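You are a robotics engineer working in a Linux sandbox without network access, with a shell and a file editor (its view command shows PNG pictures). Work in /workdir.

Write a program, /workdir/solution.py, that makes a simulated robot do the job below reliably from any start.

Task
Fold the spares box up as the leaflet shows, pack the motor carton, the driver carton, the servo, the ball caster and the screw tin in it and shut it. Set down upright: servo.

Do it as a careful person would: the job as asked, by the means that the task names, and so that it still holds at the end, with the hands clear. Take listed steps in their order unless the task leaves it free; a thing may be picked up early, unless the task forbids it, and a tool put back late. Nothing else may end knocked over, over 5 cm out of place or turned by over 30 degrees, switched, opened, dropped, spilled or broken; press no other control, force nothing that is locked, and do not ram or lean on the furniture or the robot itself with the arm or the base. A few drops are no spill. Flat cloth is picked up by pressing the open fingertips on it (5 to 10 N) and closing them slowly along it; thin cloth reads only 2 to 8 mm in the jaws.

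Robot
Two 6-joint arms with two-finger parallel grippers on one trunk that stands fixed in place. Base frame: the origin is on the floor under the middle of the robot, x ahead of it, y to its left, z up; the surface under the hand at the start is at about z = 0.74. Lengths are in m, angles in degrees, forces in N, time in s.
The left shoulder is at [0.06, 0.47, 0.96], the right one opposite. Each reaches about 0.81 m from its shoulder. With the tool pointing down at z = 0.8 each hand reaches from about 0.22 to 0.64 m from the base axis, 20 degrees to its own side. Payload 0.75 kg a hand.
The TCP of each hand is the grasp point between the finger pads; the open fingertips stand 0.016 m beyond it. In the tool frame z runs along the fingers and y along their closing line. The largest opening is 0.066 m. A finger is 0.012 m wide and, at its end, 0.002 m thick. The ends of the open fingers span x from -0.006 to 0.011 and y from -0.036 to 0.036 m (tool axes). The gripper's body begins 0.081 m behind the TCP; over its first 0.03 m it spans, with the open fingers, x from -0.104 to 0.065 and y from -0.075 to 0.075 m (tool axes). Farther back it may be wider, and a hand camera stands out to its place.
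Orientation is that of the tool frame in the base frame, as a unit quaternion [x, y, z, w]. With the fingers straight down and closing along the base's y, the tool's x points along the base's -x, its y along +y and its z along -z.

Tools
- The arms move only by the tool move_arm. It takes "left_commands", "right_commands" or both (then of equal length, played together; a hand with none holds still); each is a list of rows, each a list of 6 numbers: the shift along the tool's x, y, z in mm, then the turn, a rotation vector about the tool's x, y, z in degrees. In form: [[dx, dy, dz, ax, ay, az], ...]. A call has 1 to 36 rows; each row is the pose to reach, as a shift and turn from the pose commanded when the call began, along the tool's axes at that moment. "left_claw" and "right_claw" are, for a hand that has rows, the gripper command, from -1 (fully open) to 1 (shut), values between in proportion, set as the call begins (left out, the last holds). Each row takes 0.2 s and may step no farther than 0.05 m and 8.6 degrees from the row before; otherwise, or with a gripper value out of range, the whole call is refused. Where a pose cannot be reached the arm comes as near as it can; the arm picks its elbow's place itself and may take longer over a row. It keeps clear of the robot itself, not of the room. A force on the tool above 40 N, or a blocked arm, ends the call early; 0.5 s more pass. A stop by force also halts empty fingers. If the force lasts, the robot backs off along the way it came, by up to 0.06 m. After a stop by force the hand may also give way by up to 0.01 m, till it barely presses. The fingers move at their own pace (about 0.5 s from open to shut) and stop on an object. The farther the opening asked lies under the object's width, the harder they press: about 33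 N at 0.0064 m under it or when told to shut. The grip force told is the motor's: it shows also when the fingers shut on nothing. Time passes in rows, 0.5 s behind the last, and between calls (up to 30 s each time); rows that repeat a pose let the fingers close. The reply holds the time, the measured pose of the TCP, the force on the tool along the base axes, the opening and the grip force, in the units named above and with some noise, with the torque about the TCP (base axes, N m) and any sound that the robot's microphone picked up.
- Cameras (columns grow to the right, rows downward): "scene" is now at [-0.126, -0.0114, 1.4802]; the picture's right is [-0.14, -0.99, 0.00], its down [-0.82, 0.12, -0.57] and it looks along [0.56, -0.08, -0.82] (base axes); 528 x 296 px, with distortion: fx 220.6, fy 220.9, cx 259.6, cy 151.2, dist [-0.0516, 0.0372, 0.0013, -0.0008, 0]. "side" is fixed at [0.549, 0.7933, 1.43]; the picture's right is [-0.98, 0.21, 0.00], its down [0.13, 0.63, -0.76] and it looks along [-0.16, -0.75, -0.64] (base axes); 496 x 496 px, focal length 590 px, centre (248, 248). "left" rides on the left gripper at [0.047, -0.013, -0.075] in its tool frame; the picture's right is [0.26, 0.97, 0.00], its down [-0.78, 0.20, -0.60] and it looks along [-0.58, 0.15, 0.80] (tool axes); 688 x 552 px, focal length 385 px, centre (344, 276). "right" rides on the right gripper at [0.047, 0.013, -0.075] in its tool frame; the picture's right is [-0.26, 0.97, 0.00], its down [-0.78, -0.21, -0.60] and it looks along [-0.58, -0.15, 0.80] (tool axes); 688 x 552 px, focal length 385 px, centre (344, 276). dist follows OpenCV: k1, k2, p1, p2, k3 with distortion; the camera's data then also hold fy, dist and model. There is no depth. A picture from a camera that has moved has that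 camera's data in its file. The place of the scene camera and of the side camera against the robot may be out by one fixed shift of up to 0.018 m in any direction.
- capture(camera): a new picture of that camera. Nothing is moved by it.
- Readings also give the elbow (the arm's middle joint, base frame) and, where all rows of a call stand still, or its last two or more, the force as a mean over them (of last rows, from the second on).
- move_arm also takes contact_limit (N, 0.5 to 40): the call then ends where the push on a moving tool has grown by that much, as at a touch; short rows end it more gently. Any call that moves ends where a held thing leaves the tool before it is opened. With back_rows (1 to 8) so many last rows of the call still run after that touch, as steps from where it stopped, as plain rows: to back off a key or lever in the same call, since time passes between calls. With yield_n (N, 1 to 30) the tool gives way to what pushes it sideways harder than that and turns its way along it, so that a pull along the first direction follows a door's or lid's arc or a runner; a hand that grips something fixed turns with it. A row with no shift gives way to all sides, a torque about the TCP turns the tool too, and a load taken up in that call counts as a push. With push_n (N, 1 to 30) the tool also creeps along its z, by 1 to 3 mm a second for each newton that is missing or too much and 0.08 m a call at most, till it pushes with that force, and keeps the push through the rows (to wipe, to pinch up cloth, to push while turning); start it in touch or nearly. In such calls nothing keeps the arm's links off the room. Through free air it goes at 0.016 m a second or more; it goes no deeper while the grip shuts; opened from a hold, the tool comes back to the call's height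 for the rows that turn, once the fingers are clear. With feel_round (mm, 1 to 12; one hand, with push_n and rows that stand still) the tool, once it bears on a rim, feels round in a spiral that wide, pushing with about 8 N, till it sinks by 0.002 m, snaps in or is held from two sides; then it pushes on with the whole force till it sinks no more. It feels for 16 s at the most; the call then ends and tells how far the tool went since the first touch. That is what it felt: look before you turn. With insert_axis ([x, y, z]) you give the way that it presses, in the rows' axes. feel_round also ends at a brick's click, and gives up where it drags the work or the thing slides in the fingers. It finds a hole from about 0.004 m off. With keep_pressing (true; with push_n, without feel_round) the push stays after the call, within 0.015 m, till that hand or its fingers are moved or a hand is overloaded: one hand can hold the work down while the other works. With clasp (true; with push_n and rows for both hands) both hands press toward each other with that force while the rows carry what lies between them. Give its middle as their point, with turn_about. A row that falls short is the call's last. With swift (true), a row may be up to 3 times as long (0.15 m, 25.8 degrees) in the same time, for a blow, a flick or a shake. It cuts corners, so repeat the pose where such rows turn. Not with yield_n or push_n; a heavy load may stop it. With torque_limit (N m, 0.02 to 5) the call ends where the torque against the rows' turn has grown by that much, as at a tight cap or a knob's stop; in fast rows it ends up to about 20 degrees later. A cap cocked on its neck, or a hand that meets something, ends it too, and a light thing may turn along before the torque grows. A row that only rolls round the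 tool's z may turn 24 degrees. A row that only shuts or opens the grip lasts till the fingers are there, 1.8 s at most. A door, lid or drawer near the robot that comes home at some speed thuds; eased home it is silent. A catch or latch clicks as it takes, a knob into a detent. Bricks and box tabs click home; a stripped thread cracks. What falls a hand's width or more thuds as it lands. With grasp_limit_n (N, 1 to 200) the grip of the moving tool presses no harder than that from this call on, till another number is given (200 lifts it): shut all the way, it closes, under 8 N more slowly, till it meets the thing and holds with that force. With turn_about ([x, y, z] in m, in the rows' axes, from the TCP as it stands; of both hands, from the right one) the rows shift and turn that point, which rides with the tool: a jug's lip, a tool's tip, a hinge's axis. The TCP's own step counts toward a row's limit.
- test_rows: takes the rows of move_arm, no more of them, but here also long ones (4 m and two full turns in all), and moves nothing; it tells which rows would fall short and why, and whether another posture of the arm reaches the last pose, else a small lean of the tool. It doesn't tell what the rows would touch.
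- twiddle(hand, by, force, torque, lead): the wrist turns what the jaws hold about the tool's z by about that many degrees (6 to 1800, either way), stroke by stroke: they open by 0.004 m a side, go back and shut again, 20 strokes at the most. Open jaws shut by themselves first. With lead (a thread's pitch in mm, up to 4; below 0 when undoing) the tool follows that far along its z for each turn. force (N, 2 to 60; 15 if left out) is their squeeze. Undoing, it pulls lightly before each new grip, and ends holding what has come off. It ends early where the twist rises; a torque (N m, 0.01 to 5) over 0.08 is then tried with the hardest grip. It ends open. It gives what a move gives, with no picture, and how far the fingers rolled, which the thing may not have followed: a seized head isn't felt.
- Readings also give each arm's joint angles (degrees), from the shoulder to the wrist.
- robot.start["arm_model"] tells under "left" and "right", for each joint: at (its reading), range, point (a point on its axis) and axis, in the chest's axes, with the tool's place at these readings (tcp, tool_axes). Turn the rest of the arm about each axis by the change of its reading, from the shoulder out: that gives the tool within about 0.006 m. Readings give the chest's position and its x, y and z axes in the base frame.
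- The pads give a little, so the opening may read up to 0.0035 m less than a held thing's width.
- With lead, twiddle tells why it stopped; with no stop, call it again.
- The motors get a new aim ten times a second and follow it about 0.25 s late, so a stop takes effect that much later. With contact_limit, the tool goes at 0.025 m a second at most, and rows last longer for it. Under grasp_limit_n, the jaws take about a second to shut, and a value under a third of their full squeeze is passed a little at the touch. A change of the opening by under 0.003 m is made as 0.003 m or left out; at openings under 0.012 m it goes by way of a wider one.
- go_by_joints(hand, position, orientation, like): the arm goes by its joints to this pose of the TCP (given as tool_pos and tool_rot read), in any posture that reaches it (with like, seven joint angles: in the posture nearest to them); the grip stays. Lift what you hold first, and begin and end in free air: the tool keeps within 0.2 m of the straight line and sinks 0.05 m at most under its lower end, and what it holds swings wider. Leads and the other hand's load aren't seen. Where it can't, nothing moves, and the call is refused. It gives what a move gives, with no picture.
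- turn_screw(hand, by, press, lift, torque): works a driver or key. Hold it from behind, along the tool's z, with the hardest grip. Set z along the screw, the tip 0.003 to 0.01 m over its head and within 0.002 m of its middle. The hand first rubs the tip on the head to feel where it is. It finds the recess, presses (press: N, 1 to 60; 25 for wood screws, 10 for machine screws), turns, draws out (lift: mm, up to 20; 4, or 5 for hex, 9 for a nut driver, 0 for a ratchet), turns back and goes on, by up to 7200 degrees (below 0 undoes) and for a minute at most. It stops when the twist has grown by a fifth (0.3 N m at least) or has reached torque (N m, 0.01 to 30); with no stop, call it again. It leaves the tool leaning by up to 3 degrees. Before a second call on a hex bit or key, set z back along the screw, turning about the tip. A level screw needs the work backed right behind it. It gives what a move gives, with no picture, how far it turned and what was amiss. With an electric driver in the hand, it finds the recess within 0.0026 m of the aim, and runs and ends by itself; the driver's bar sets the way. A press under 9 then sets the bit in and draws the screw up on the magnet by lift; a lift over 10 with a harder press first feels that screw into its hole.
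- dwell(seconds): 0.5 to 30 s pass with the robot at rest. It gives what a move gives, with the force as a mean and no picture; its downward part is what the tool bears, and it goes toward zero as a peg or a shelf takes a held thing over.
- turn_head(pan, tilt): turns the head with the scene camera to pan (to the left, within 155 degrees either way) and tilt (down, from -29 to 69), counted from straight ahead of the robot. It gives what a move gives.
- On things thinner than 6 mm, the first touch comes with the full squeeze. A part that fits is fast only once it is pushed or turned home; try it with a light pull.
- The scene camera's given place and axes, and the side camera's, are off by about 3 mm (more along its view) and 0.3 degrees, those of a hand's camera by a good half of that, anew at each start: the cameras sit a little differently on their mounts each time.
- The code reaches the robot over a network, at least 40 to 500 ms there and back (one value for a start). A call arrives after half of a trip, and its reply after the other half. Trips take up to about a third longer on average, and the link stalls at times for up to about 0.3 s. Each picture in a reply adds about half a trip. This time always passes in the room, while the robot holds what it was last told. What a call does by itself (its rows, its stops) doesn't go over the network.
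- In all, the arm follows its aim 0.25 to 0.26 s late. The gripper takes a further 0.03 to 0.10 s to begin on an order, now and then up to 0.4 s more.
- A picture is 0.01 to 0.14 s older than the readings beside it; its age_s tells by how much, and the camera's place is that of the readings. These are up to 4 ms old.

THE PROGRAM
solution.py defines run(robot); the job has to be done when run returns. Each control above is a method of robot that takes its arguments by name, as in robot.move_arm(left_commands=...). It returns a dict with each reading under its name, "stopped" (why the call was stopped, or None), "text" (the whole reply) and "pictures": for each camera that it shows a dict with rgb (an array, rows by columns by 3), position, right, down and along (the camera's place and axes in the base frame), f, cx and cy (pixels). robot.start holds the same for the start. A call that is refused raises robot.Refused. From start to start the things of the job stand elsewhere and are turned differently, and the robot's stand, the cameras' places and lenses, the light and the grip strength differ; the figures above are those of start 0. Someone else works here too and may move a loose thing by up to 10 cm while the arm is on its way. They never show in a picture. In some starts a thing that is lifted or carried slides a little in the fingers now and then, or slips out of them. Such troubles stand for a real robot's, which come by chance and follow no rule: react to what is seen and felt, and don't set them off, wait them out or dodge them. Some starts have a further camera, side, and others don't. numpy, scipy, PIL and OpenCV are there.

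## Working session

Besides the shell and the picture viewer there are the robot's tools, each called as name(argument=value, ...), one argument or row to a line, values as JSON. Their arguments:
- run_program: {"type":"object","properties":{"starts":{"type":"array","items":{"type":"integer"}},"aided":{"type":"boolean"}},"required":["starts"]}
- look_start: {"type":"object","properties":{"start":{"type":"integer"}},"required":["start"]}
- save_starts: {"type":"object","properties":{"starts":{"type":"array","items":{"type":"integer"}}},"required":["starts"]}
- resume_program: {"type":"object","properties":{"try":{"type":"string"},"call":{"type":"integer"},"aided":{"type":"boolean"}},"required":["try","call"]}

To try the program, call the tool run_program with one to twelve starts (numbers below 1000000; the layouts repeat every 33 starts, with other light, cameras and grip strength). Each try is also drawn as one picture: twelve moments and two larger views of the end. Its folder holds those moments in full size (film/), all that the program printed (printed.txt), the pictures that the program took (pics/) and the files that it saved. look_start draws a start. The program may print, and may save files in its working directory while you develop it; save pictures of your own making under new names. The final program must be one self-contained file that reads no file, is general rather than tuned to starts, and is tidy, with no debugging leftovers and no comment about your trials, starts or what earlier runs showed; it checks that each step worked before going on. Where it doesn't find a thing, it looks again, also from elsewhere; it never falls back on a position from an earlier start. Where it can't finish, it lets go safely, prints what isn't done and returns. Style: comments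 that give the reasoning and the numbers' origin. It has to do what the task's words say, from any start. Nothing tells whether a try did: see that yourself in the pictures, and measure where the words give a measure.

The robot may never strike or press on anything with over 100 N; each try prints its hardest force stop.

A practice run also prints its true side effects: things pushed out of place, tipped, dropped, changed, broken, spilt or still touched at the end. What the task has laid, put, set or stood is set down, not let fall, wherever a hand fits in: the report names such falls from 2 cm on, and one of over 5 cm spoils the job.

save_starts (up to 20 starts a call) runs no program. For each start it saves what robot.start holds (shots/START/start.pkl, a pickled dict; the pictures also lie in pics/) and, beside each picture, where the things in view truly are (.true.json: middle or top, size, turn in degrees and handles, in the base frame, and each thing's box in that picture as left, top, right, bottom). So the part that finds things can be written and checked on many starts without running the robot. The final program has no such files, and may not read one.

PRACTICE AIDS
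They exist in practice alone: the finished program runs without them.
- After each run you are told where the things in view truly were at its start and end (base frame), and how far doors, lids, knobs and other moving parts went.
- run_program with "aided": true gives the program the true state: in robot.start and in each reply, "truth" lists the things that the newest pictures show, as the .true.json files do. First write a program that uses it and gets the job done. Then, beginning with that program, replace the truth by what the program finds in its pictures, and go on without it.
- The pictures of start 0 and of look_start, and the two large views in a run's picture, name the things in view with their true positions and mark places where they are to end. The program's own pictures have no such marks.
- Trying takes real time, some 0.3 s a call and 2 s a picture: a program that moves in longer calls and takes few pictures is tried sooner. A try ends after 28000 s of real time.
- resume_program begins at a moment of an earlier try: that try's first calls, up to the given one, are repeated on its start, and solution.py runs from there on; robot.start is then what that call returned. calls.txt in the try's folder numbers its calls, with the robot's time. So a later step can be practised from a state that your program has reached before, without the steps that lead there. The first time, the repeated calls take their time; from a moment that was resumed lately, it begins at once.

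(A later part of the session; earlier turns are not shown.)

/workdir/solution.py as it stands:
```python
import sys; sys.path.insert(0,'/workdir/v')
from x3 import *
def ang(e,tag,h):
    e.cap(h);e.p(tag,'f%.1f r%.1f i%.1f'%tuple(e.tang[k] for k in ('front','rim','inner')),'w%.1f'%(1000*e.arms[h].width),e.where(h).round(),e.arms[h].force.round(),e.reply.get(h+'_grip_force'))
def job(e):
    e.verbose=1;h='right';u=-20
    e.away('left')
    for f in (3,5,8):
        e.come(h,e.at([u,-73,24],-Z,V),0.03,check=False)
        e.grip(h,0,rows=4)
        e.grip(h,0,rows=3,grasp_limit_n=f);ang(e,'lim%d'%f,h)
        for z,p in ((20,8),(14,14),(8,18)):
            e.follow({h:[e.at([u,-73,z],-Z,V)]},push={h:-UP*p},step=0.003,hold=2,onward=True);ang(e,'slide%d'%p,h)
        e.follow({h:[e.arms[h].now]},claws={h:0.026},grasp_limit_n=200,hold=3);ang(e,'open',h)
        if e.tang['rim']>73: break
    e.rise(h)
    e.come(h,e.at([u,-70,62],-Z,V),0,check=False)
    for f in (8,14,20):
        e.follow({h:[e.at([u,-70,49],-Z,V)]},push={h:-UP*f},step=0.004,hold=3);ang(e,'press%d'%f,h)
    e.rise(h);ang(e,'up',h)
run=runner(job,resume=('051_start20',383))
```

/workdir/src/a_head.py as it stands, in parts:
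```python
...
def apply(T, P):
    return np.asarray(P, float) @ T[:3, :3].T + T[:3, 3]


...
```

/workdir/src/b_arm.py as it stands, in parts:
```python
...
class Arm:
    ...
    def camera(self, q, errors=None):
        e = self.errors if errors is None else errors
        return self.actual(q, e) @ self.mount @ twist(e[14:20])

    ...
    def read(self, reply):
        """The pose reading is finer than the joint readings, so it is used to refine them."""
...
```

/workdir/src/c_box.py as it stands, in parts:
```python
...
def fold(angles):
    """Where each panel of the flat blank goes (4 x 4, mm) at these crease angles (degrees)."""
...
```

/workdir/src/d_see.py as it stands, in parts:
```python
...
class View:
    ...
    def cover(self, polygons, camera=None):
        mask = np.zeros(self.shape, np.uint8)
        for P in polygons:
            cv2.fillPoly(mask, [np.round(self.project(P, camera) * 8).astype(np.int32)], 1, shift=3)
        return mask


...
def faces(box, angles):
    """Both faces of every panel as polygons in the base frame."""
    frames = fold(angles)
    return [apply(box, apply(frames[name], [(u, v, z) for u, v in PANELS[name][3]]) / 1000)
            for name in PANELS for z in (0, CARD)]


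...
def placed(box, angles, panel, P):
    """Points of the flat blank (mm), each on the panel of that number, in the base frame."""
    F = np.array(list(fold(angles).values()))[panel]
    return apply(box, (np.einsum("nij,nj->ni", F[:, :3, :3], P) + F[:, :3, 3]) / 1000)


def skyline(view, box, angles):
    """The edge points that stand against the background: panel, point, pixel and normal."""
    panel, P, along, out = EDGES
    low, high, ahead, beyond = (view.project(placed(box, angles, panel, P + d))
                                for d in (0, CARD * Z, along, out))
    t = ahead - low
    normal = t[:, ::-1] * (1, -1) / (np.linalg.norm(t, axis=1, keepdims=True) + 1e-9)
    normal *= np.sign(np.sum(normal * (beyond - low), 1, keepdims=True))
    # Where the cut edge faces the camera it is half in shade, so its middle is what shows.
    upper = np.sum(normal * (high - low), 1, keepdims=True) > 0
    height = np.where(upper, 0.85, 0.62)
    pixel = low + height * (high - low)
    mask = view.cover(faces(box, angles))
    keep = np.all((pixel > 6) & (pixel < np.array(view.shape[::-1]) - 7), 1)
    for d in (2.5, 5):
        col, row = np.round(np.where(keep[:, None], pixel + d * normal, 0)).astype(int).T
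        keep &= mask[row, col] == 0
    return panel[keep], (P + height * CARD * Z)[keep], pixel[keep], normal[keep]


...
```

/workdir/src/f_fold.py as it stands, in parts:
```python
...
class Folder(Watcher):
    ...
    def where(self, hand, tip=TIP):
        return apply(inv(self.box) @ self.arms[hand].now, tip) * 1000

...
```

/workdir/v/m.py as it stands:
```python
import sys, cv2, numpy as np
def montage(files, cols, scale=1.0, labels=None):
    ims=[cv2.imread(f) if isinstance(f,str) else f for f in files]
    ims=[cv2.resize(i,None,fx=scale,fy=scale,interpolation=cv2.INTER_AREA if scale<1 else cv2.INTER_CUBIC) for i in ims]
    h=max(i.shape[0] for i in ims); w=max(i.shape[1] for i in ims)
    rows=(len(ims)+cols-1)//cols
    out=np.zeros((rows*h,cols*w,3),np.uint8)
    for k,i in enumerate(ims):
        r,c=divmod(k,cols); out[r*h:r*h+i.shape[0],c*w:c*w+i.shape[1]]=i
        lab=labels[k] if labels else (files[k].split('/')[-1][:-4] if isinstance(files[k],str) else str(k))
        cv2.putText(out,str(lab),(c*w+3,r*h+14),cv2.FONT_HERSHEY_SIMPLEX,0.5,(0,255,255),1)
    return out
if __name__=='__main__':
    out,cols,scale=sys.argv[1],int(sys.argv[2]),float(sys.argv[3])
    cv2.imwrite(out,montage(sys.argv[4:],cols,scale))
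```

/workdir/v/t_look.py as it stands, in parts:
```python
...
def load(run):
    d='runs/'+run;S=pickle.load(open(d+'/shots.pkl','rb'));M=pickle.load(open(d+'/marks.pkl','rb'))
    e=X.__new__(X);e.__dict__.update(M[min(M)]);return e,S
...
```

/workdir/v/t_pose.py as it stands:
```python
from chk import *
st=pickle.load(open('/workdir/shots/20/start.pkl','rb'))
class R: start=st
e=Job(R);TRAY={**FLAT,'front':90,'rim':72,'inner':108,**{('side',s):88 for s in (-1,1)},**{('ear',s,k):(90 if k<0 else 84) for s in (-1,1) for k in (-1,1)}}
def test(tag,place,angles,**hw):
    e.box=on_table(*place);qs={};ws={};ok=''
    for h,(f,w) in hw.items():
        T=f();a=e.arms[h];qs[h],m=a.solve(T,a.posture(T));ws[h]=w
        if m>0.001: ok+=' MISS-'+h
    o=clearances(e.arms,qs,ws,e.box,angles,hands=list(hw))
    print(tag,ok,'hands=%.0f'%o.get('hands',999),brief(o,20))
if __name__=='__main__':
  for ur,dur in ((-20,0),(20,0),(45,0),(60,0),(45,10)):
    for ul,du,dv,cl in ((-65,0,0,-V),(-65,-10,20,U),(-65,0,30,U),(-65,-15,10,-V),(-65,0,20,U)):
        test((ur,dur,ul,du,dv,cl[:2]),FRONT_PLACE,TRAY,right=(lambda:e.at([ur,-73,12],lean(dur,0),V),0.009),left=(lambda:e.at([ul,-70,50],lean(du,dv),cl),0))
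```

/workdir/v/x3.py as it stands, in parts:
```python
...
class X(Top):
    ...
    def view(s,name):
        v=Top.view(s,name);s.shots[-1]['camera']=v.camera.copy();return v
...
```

```bash
cd /workdir && cat v/t_items0.py | cut -c1-260; python3 v/t_items0.py >/dev/null 2>&1; python3 - <<'EOF'
import json,glob,pickle,numpy as np
N=['motor carton','driver carton','servo','ball caster','screw tin']
for s in range(33):
    T={}
    for f in glob.glob('shots/%d/pics/*true.json'%s):
        d=json.load(open(f))
        for t in (d if isinstance(d,list) else d.get('things',d)): T[t['name']]=t
    b=T['spares box'];print(s,'box %d %d %d'%(b['centre'][0]*1000,b['centre'][1]*1000,b['yaw']),'|',' | '.join('%d %d %d'%(T[n]['centre'][0]*1000,T[n]['centre'][1]*1000,T[n].get('yaw',0)) if n in T else '-' for n in N),'| lead',T.get('red lead',{}).get('centre',[0,0])[1])
print(T['servo'],T['ball caster'])
EOF
```

```text
from x3 import *
from m import montage
ims=[]
IT=('motor carton','driver carton','servo','ball caster','screw tin')
for d in sys.argv[1:]:
    d='runs/'+d
    M=pickle.load(open(d+'/marks.pkl','rb'));S=[s for s in pickle.load(open(d+'/shots.pkl','rb')) if s['n']>min(M)]
    for s,n in zip(S,IT):
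        v=View(s['pic'],s['camera']);t=s['things'][n];c=v.project(apply(s['gauge'],t['centre'])).astype(int)
        im=cv2.copyMakeBorder(s['pic']['rgb'][...,::-1],90,90,90,90,0)[c[1]:c[1]+180,c[0]:c[0]+180];ims.append(im)
        if d.endswith('20'): print(t)
cv2.imwrite('pics/t.png',montage(ims,5,1.8))
0 box 387 93 -21 | 637 -116 4 | 627 -183 158 | 398 -131 -71 | 308 -104 -174 | 315 -173 165 | lead -0.282
1 box 421 20 -11 | 689 -227 96 | 583 -258 -175 | 500 -241 -101 | 375 -223 -18 | 277 -206 168 | lead -0.382
2 box 472 51 7 | 592 -204 101 | 698 -168 -162 | 515 -178 -170 | 365 -178 -113 | 309 -72 -150 | lead -0.282
3 box 398 80 22 | 649 -155 26 | 488 -167 162 | 308 -98 -99 | 373 -154 -132 | 305 -167 -6 | lead 0
4 box 455 121 -3 | 686 -187 -177 | 459 -130 -146 | 539 -195 156 | 307 -90 -121 | 303 -191 107 | lead 0
5 box 438 201 -5 | 546 -30 -141 | 542 -123 169 | 290 -106 -46 | 398 -22 10 | 466 -104 69 | lead 0
6 box 413 133 13 | 441 -143 36 | 605 -154 -109 | 315 -120 102 | 696 -170 -106 | 295 -199 86 | lead -0.282
7 box 404 131 -7 | 582 -123 -108 | 510 -134 0 | 430 -105 -163 | 282 -39 -5 | 331 -101 -19 | lead 0
8 box 459 132 -3 | 620 -93 -68 | 505 -132 -92 | 292 -90 -82 | 434 -139 -166 | 272 35 59 | lead 0
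9 box 405 204 -1 | 575 -116 -162 | 545 -37 162 | 459 -108 -75 | 407 -14 -108 | 311 -57 -21 | lead -0.182
10 box 433 94 27 | 648 -135 149 | 527 -158 -75 | 306 -222 152 | 284 -69 30 | 372 -152 139 | lead -0.282
11 box 389 207 28 | 490 -101 126 | 593 -84 -155 | 436 -15 -152 | 356 -51 69 | 280 33 -33 | lead -0.182
12 box 467 108 6 | 348 -147 162 | 514 -132 -87 | 589 -137 -144 | 312 -221 -63 | 308 -58 129 | lead -0.282
13 box 447 121 -12 | 629 -102 -132 | 533 -161 87 | 458 -131 108 | 394 -170 3 | 290 -64 106 | lead -0.282
14 box 445 58 -1 | 647 -132 175 | 516 -170 -91 | 438 -212 -94 | 385 -160 -137 | 294 -171 -173 | lead 0
15 box 398 4 11 | 591 -226 -20 | 447 -222 -128 | 388 -228 -94 | 555 -151 -4 | 309 -207 -152 | lead 0
16 box 384 81 -4 | 387 -274 4 | 444 -165 89 | 556 -188 -146 | 373 -206 -133 | 332 -137 -13 | lead -0.332
17 box 392 31 -25 | 637 -259 -148 | 546 -162 -147 | 298 -144 78 | 290 -229 145 | 372 -251 -174 | lead 0
18 box 361 179 -15 | 620 -43 139 | 498 -170 -142 | 476 -41 -92 | 348 -122 136 | 268 -60 48 | lead 0
19 box 426 165 8 | 581 -86 -58 | 472 -176 147 | 413 -71 -164 | 348 -119 -99 | 269 -57 94 | lead -0.232
20 box 472 40 -3 | 562 -170 -73 | 668 -192 0 | 438 -186 -21 | 370 -187 -179 | 300 -182 -163 | lead -0.282
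21 box 366 163 -14 | 488 -143 28 | 544 -30 -86 | 455 -64 -120 | 373 -92 85 | 292 -85 -32 | lead -0.232
22 box 424 88 15 | 494 -147 -127 | 649 -164 96 | 575 -140 173 | 387 -184 55 | 312 -142 90 | lead 0
23 box 367 147 -21 | 544 -49 67 | 455 -99 -26 | 589 -124 180 | 281 -136 13 | 291 -67 19 | lead -0.232
24 box 390 84 20 | 489 -168 49 | 380 -152 112 | 608 -182 -175 | 369 -225 -96 | 275 -178 -166 | lead -0.282
25 box 391 63 -27 | 595 -227 42 | 313 -236 -15 | 553 -144 -54 | 507 -235 51 | 353 -162 46 | lead -0.332
26 box 434 98 0 | 628 -105 -30 | 487 -131 -140 | 382 -158 -71 | 292 -205 -53 | 321 -109 -80 | lead -0.282
27 box 473 140 -6 | 630 -121 129 | 486 -82 173 | 456 -159 44 | 281 -181 149 | 361 -147 31 | lead -0.282
28 box 441 67 1 | 566 -214 -89 | 663 -211 -44 | 453 -246 126 | 460 -176 -131 | 315 -143 30 | lead 0
29 box 437 299 24 | 531 -27 -164 | 383 -127 79 | 551 57 -178 | 271 1 55 | 399 -11 163 | lead 0
30 box 416 -39 6 | 556 -265 115 | 462 -276 13 | 660 -171 114 | 660 -259 177 | 301 -250 -87 | lead -0.382
31 box 383 235 16 | 547 -60 22 | 403 -6 -151 | 293 -127 9 | 275 -1 32 | 381 -98 -97 | lead 0
32 box 447 84 -22 | 628 -182 50 | 606 -79 -125 | 356 -121 23 | 466 -192 38 | 373 -190 -13 | lead 0
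{'name': 'servo', 'centre': [0.356, -0.121, 0.755], 'size': [0.054, 0.02, 0.031], 'yaw': 23.0, 'tilt': 0, 'foot_top_z': [0.74, 0.771], 'box': [22, 0, 80, 36]} {'name': 'ball caster', 'centre': [0.466, -0.192, 0.751], 'size': [0.046, 0.026, 0.022], 'yaw': 38.0, 'tilt': 0, 'foot_top_z': [0.74, 0.762], 'box': [0, 109, 19, 143]}
```

View /workdir/pics/t.png

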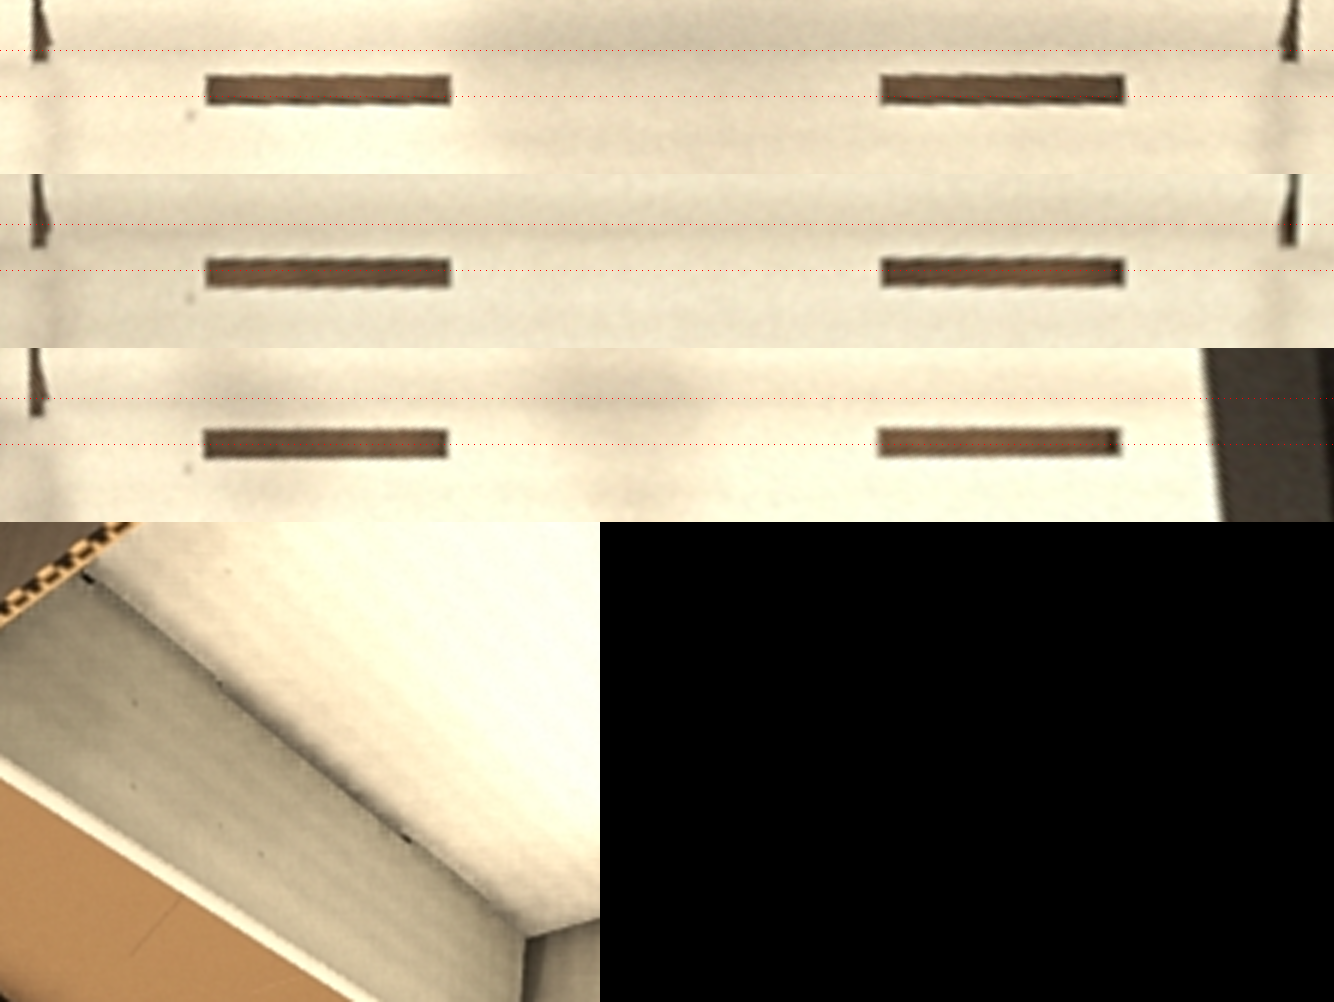

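```bash
cd /workdir && python3 v/t_items0.py 047_start11 047_start20 >/dev/null 2>&1; python3 -c "
import cv2;i=cv2.imread('pics/t.png');cv2.imwrite('pics/t.png',cv2.resize(i,None,fx=.7,fy=.7,interpolation=cv2.INTER_AREA))"; grep -n -A14 "def pack\|def job" runs/041_start15/solution.py | head -40 | cut -c1-220
```

```text
5:def pack(e,name):
6-    t=e.things[name];c=np.array(t['centre']);a=t['yaw']*DEG;L=np.array([np.cos(a),np.sin(a),0]);w=t['size'][1]
7-    arm=e.arms['right']
8-    if name=='screw tin': L=unit((c-arm.shoulder)*[1,1,0])
9-    if L@(c-arm.shoulder)<0: L=-L
10-    I=pose(np.stack([np.cross(L,UP),L,UP],1),[*c[:2],TABLE])
11-    R=tool_axes(lean(0,-15),-U);G=pose(R,np.array([0,2,0.006*1000])/1000-R@TIP)
12-    if arm.posture(I@G)[5]>150*DEG or arm.posture(I@G)[5]<-150*DEG: R=tool_axes(lean(0,-15),U);G=pose(R,np.array([0,2,6])/1000-R@TIP)
13-    e.come('right',I@G,min(OPEN,w+0.022));e.follow({'right':[I@G]},claws={'right':0},hold=6,grasp_limit_n=14);e.note('got '+name,'right')
14-    e.rise('right');T=e.box@pose(None,[*np.divide(SL[name],1000),0.0035])@G
15-    e.follow({'right':[shifted(T,UP*0.1)]},step=0.04);e.follow({'right':[shifted(T,UP*0.01)]},step=0.02);e.follow({'right':[T]},step=0.005,hold=2)
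16-    e.grip('right',w+0.009,grasp_limit_n=200);e.rise('right');e.note('put '+name,'right')
17:def job(e):
18-    e.tang.update(back=37);e.tang['wing',1]=86;e.look();e.note('start');e.take_front('right');e.carry('right',(0.38,0.06,-6));e.grip('right',0.04);e.park('right');e.look()
19-    e.crease_flap();e.park('left');e.done('flap',CH);e.cap('side')
20-    e.take_front('right');e.carry('right',(0.36,0.0,0));e.grip('right',0.04);e.park('right');e.look()
21-    st=json.load(open('/workdir/shots/15/pics/000_scene.true.json'))
22-    for t in st['things']:
23-        if t['name'] in SL: e.things[t['name']]=t
24-    for n in SL: pack(e,n)
25-    e.park('right');e.done('packed',CH);e.cap('side')
26-    e.take_front('right');e.carry('right',(0.38,0.05,-6))
27-    e.shut();e.done('shut',CH);e.park('right');e.park('left');e.take(e.robot.dwell(seconds=20));e.done('end');e.cap('side')
28-import json
29-run=runner(job)
```

View /workdir/pics/t.png

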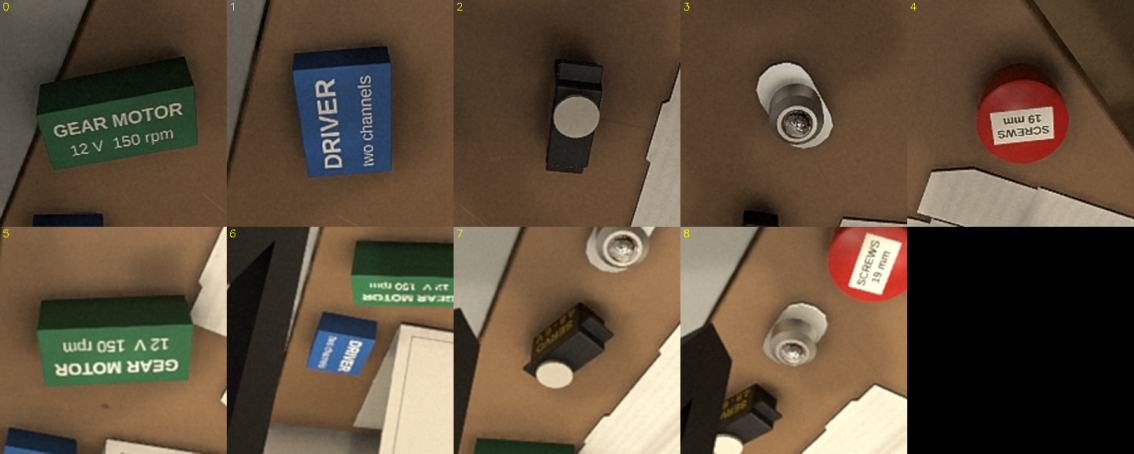

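```bash
cd /workdir/v && cat > t_p3.py <<'EOF'
from t_pose import *
A={**TRAY,'front':60,'rim':15,'inner':12}
for place in (EAR_PLACES[NEAR],FRONT_PLACE):
  for v,k in ((24,.55),(24,.4),(35,.4),(35,.3),(45,.3)):
    for ang in (76,88.5):
        wall=fold({('side',NEAR):ang})['side',NEAR]
        L=(lambda:e.at(apply(wall,[-106,v,1.5]),wall[:3,0]-k*V,wall[:3,2]),0.003)
        if ang<80 or place!=FRONT_PLACE: test((place[1],v,k,ang),place,A,left=L)
        else: test((place[1],v,k,ang),place,A,left=L,right=(lambda:e.at([-20,-66,7],-Z,V),0.026))
EOF
python3 t_p3.py | sed 's/[rl]:fing-n\?[SF][a-zA-Z]*=[0-9]* *//g; s/r:fing-[a-zA-Z]*=[0-9]* *//g; s/hands=999//' | grep -v "0.17, .*88.5"; sed -n 1,25p t_look.py | cut -c1-240
```

```text
(0.17, 24, 0.55, 76)   l:plat=19 l:wristdeg=18 l:limdeg=2 
(0.17, 24, 0.4, 76)   l:plat=18 l:wristdeg=8 
(0.17, 35, 0.4, 76)   l:plat=19 l:wristdeg=9 
(0.17, 35, 0.3, 76)   l:plat=18 l:wristdeg=5 
(0.17, 45, 0.3, 76)   l:plat=19 l:wristdeg=5 l:fing-nBE=5
(0.08, 24, 0.55, 76)   l:plat=20 l:wristdeg=7 
(0.08, 24, 0.55, 88.5)  hands=21 l:wristdeg=20 r:limdeg=9 r:body-inner=4 
(0.08, 24, 0.4, 76)   l:plat=20 l:wristdeg=7 
(0.08, 24, 0.4, 88.5)  hands=9 r:limdeg=9 r:body-inner=4 hands=9
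(0.08, 35, 0.4, 76)   l:plat=20 l:wristdeg=6 
(0.08, 35, 0.4, 88.5)  hands=20 r:limdeg=9 r:body-inner=4 hands=20
(0.08, 35, 0.3, 76)   l:plat=20 l:wristdeg=13 
(0.08, 35, 0.3, 88.5)  hands=11 r:limdeg=9 r:body-inner=4 hands=11
(0.08, 45, 0.3, 76)   l:plat=20 l:wristdeg=12 l:fing-nBE=5
(0.08, 45, 0.3, 88.5)  hands=21 l:fing-nBE=3 r:limdeg=9 r:body-inner=4 
"""replay looks: python v/t_look.py RUN n1 n2 ... (n = call number of the look's scene picture); no n: all, no picture"""
from x3 import *
from m import montage
def load(run):
    d='runs/'+run;S=pickle.load(open(d+'/shots.pkl','rb'));M=pickle.load(open(d+'/marks.pkl','rb'))
    e=X.__new__(X);e.__dict__.update(M[min(M)]);return e,S
def draw(v,pic,box,ang,k=2):
    im=cv2.resize(pic['rgb'][...,::-1],None,fx=k,fy=k,interpolation=cv2.INTER_CUBIC)
    for P in faces(box,ang)[1::2]: cv2.polylines(im,[np.round(((v.project(P)+.5)*k-.5)*8).astype(np.int32)],True,(0,0,255),1,cv2.LINE_AA,3)
    return im
if __name__=='__main__':
    e,S=load(sys.argv[1]);ns=list(map(int,sys.argv[2:]));ims=[]
    for i,s in enumerate(S):
        if 'ranges' not in s or (ns and s['n'] not in ns): continue
        ss=([S[i-1]] if s['hand'] else [])+[s]
        V_=[View(x['pic'],x['camera'].copy(),*([(0.0005,0.02*DEG)] if x['cam']=='scene' else [])) for x in ss]
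        e.box,e.angles=s['box'],dict(s['angles']);t=time.time();B,A=e.track(V_,s['ranges'])
        d=inv(s['gauge']@s['tbox'])@B
        print(s['n'],'err(%.1f %.1f %.1f)'%(*d[:2,3]*1000,rotvec(d)[2]/DEG),' '.join('%s=%.0f>%.0f/%.0f'%(nm(k),s['angles'][k],v,s['ang'].get(k,-99)) for k,v in A.items() if k in s['ranges'] or abs(v-s['ang'].get(k,v))>2.5),'t%.1f'%(time.ti
        if ns:
            for v,x in zip(V_,ss):
                if x['cam']=='scene':
                    im=draw(v,x['pic'],B,A,4);c=(v.project(apply(B,[0,.05,0]))*4).astype(int);ims.append(im[max(c[1]-276,0):c[1]+276,max(c[0]-344,0):c[0]+344])
                else: ims.append(draw(v,x['pic'],B,A,1))
    if ns: cv2.imwrite('pics/t.png',montage(ims,2,1))
```

```bash
cd /workdir && (python3 v/t_look.py 051_start25 | cut -c1-110 | tail -9) && python3 - <<'EOF'
s=open('src/d_see.py').read()
old=s[s.index("    low, high, ahead, beyond ="):s.index("    mask = view.cover(faces(box, angles))")]
new='''    low, high, ahead, beyond = (placed(box, angles, panel, P + d) for d in (0, CARD * Z, along, out))
    inside = np.sum((high - low) * (view.camera[:3, 3] - low), 1, keepdims=True) > 0    # which face shows
    low, high, ahead, beyond = map(view.project, (low, high, ahead, beyond))
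    t = ahead - low
    normal = t[:, ::-1] * (1, -1) / (np.linalg.norm(t, axis=1, keepdims=True) + 1e-9)
    normal *= np.sign(np.sum(normal * (beyond - low), 1, keepdims=True))
    # The cut edge is mostly brown, so the white ends close to the face that shows.
    hidden = inside == (np.sum(normal * (high - low), 1, keepdims=True) > 0)
    height = 0.5 + np.where(inside, 1, -1) * np.where(hidden, 0.35, 0.12)
    pixel = low + height * (high - low)
'''
s=s.replace(old,new);open('src/d_see.py','w').write(s)
EOF
echo; python3 v/t_look.py 051_start25 | cut -c1-110 | tail -9;  python3 v/t_look.py 051_start20 | cut -c1-150 | tail -9
```

```text
210 err(2.5 0.3 -0.3) nS=79>80/78 fBE=20>19/18 t0.9
226 err(1.6 0.3 -0.3) nS=80>80/77 fS=26>26/24 fBE=19>14/14 t1.1
241 err(2.8 0.2 -0.4) nS=80>80/77 fS=40>42/39 fBE=14>13/14 t1.1
257 err(2.4 0.5 -0.4) fS=80>80/78 fBE=13>8/8 t1.0
270 err(3.6 0.4 -0.0) fS=80>81/78 t0.8
297 err(5.0 0.2 0.4) fS=81>84/78 fFE=80>79/79 fBE=80>80/81 t1.4
311 err(4.4 1.0 0.0) fS=84>83/78 t0.9
339 err(1.9 1.0 -0.7) nS=81>75/75 nFE=80>80/79 nBE=80>80/80 fS=83>81/78 t1.3
353 err(1.6 0.7 -0.6) front=19>19/20 rim=2>4/-0 nS=75>75/78 nFE=80>79/83 nBE=80>79/84 t1.2

210 err(2.3 0.4 -0.3) nS=79>80/78 fBE=20>19/18 t0.9
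226 err(1.5 0.4 -0.3) nS=80>80/77 fS=26>26/24 fBE=19>14/14 t1.2
241 err(2.6 0.4 -0.4) fS=40>42/39 fBE=14>13/14 t1.1
257 err(2.4 0.5 -0.4) fS=80>80/78 fBE=13>8/8 t1.1
270 err(3.5 0.4 -0.0) fS=80>81/78 t0.9
297 err(4.8 0.2 0.4) fS=81>83/78 fFE=80>80/79 fBE=80>80/81 t1.5
311 err(4.2 1.1 -0.1) fS=84>83/78 t1.0
339 err(2.0 0.9 -0.7) nS=81>76/75 nFE=80>80/79 nBE=80>80/80 fS=83>81/78 t1.9
353 err(1.8 0.7 -0.6) front=19>17/20 rim=2>8/-0 nFE=80>80/83 nBE=80>80/84 t1.1
299 err(2.3 0.3 -0.2) fS=84>82/78 t0.9
327 err(1.3 0.3 -0.2) nS=81>77/78 nFE=80>80/80 nBE=80>79/80 fS=82>81/78 t1.4
341 err(1.8 0.3 0.3) front=19>11/12 rim=2>4/-0 nS=77>77/80 nFE=79>79/82 nBE=79>79/85 t1.0
383 err(-0.0 -0.8 -0.5) front=90>88/90 rim=79>85/70 inner=100>105/108 nFE=79>82/90 nBE=79>80/84 fFE=80>82/90 t1.7
400 err(0.7 -1.3 -0.5) rim=80>83/70 inner=100>103/108 back=37>36/35 lid=0>2/2 nFE=80>83/90 nBE=84>87/84 fFE=80>83/90 fBE=79>82/84 t1.3
420 err(0.5 1.6 -0.5) front=86>86/90 rim=79>79/70 inner=99>99/110 nFE=80>82/90 nW=87>88/87 fFE=81>81/90 fBE=79>79/84 t1.2
437 err(2.1 1.3 0.8) front=85>86/90 nW=92>92/87 fBE=79>80/84 fW=87>91/85 t1.1
445 err(-0.3 -0.8 -0.7) rim=70>73/70 inner=110>113/108 nW=92>92/87 fBE=79>80/84 fW=90>90/85 t0.5
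459 err(0.5 4.8 -0.6) front=87>87/90 rim=72>73/70 inner=113>113/108 back=32>34/33 flap=62>75/61 nW=92>92/87 fS=89>87/84 fBE=79>80/84 fW=89>90/85 t1.2
```

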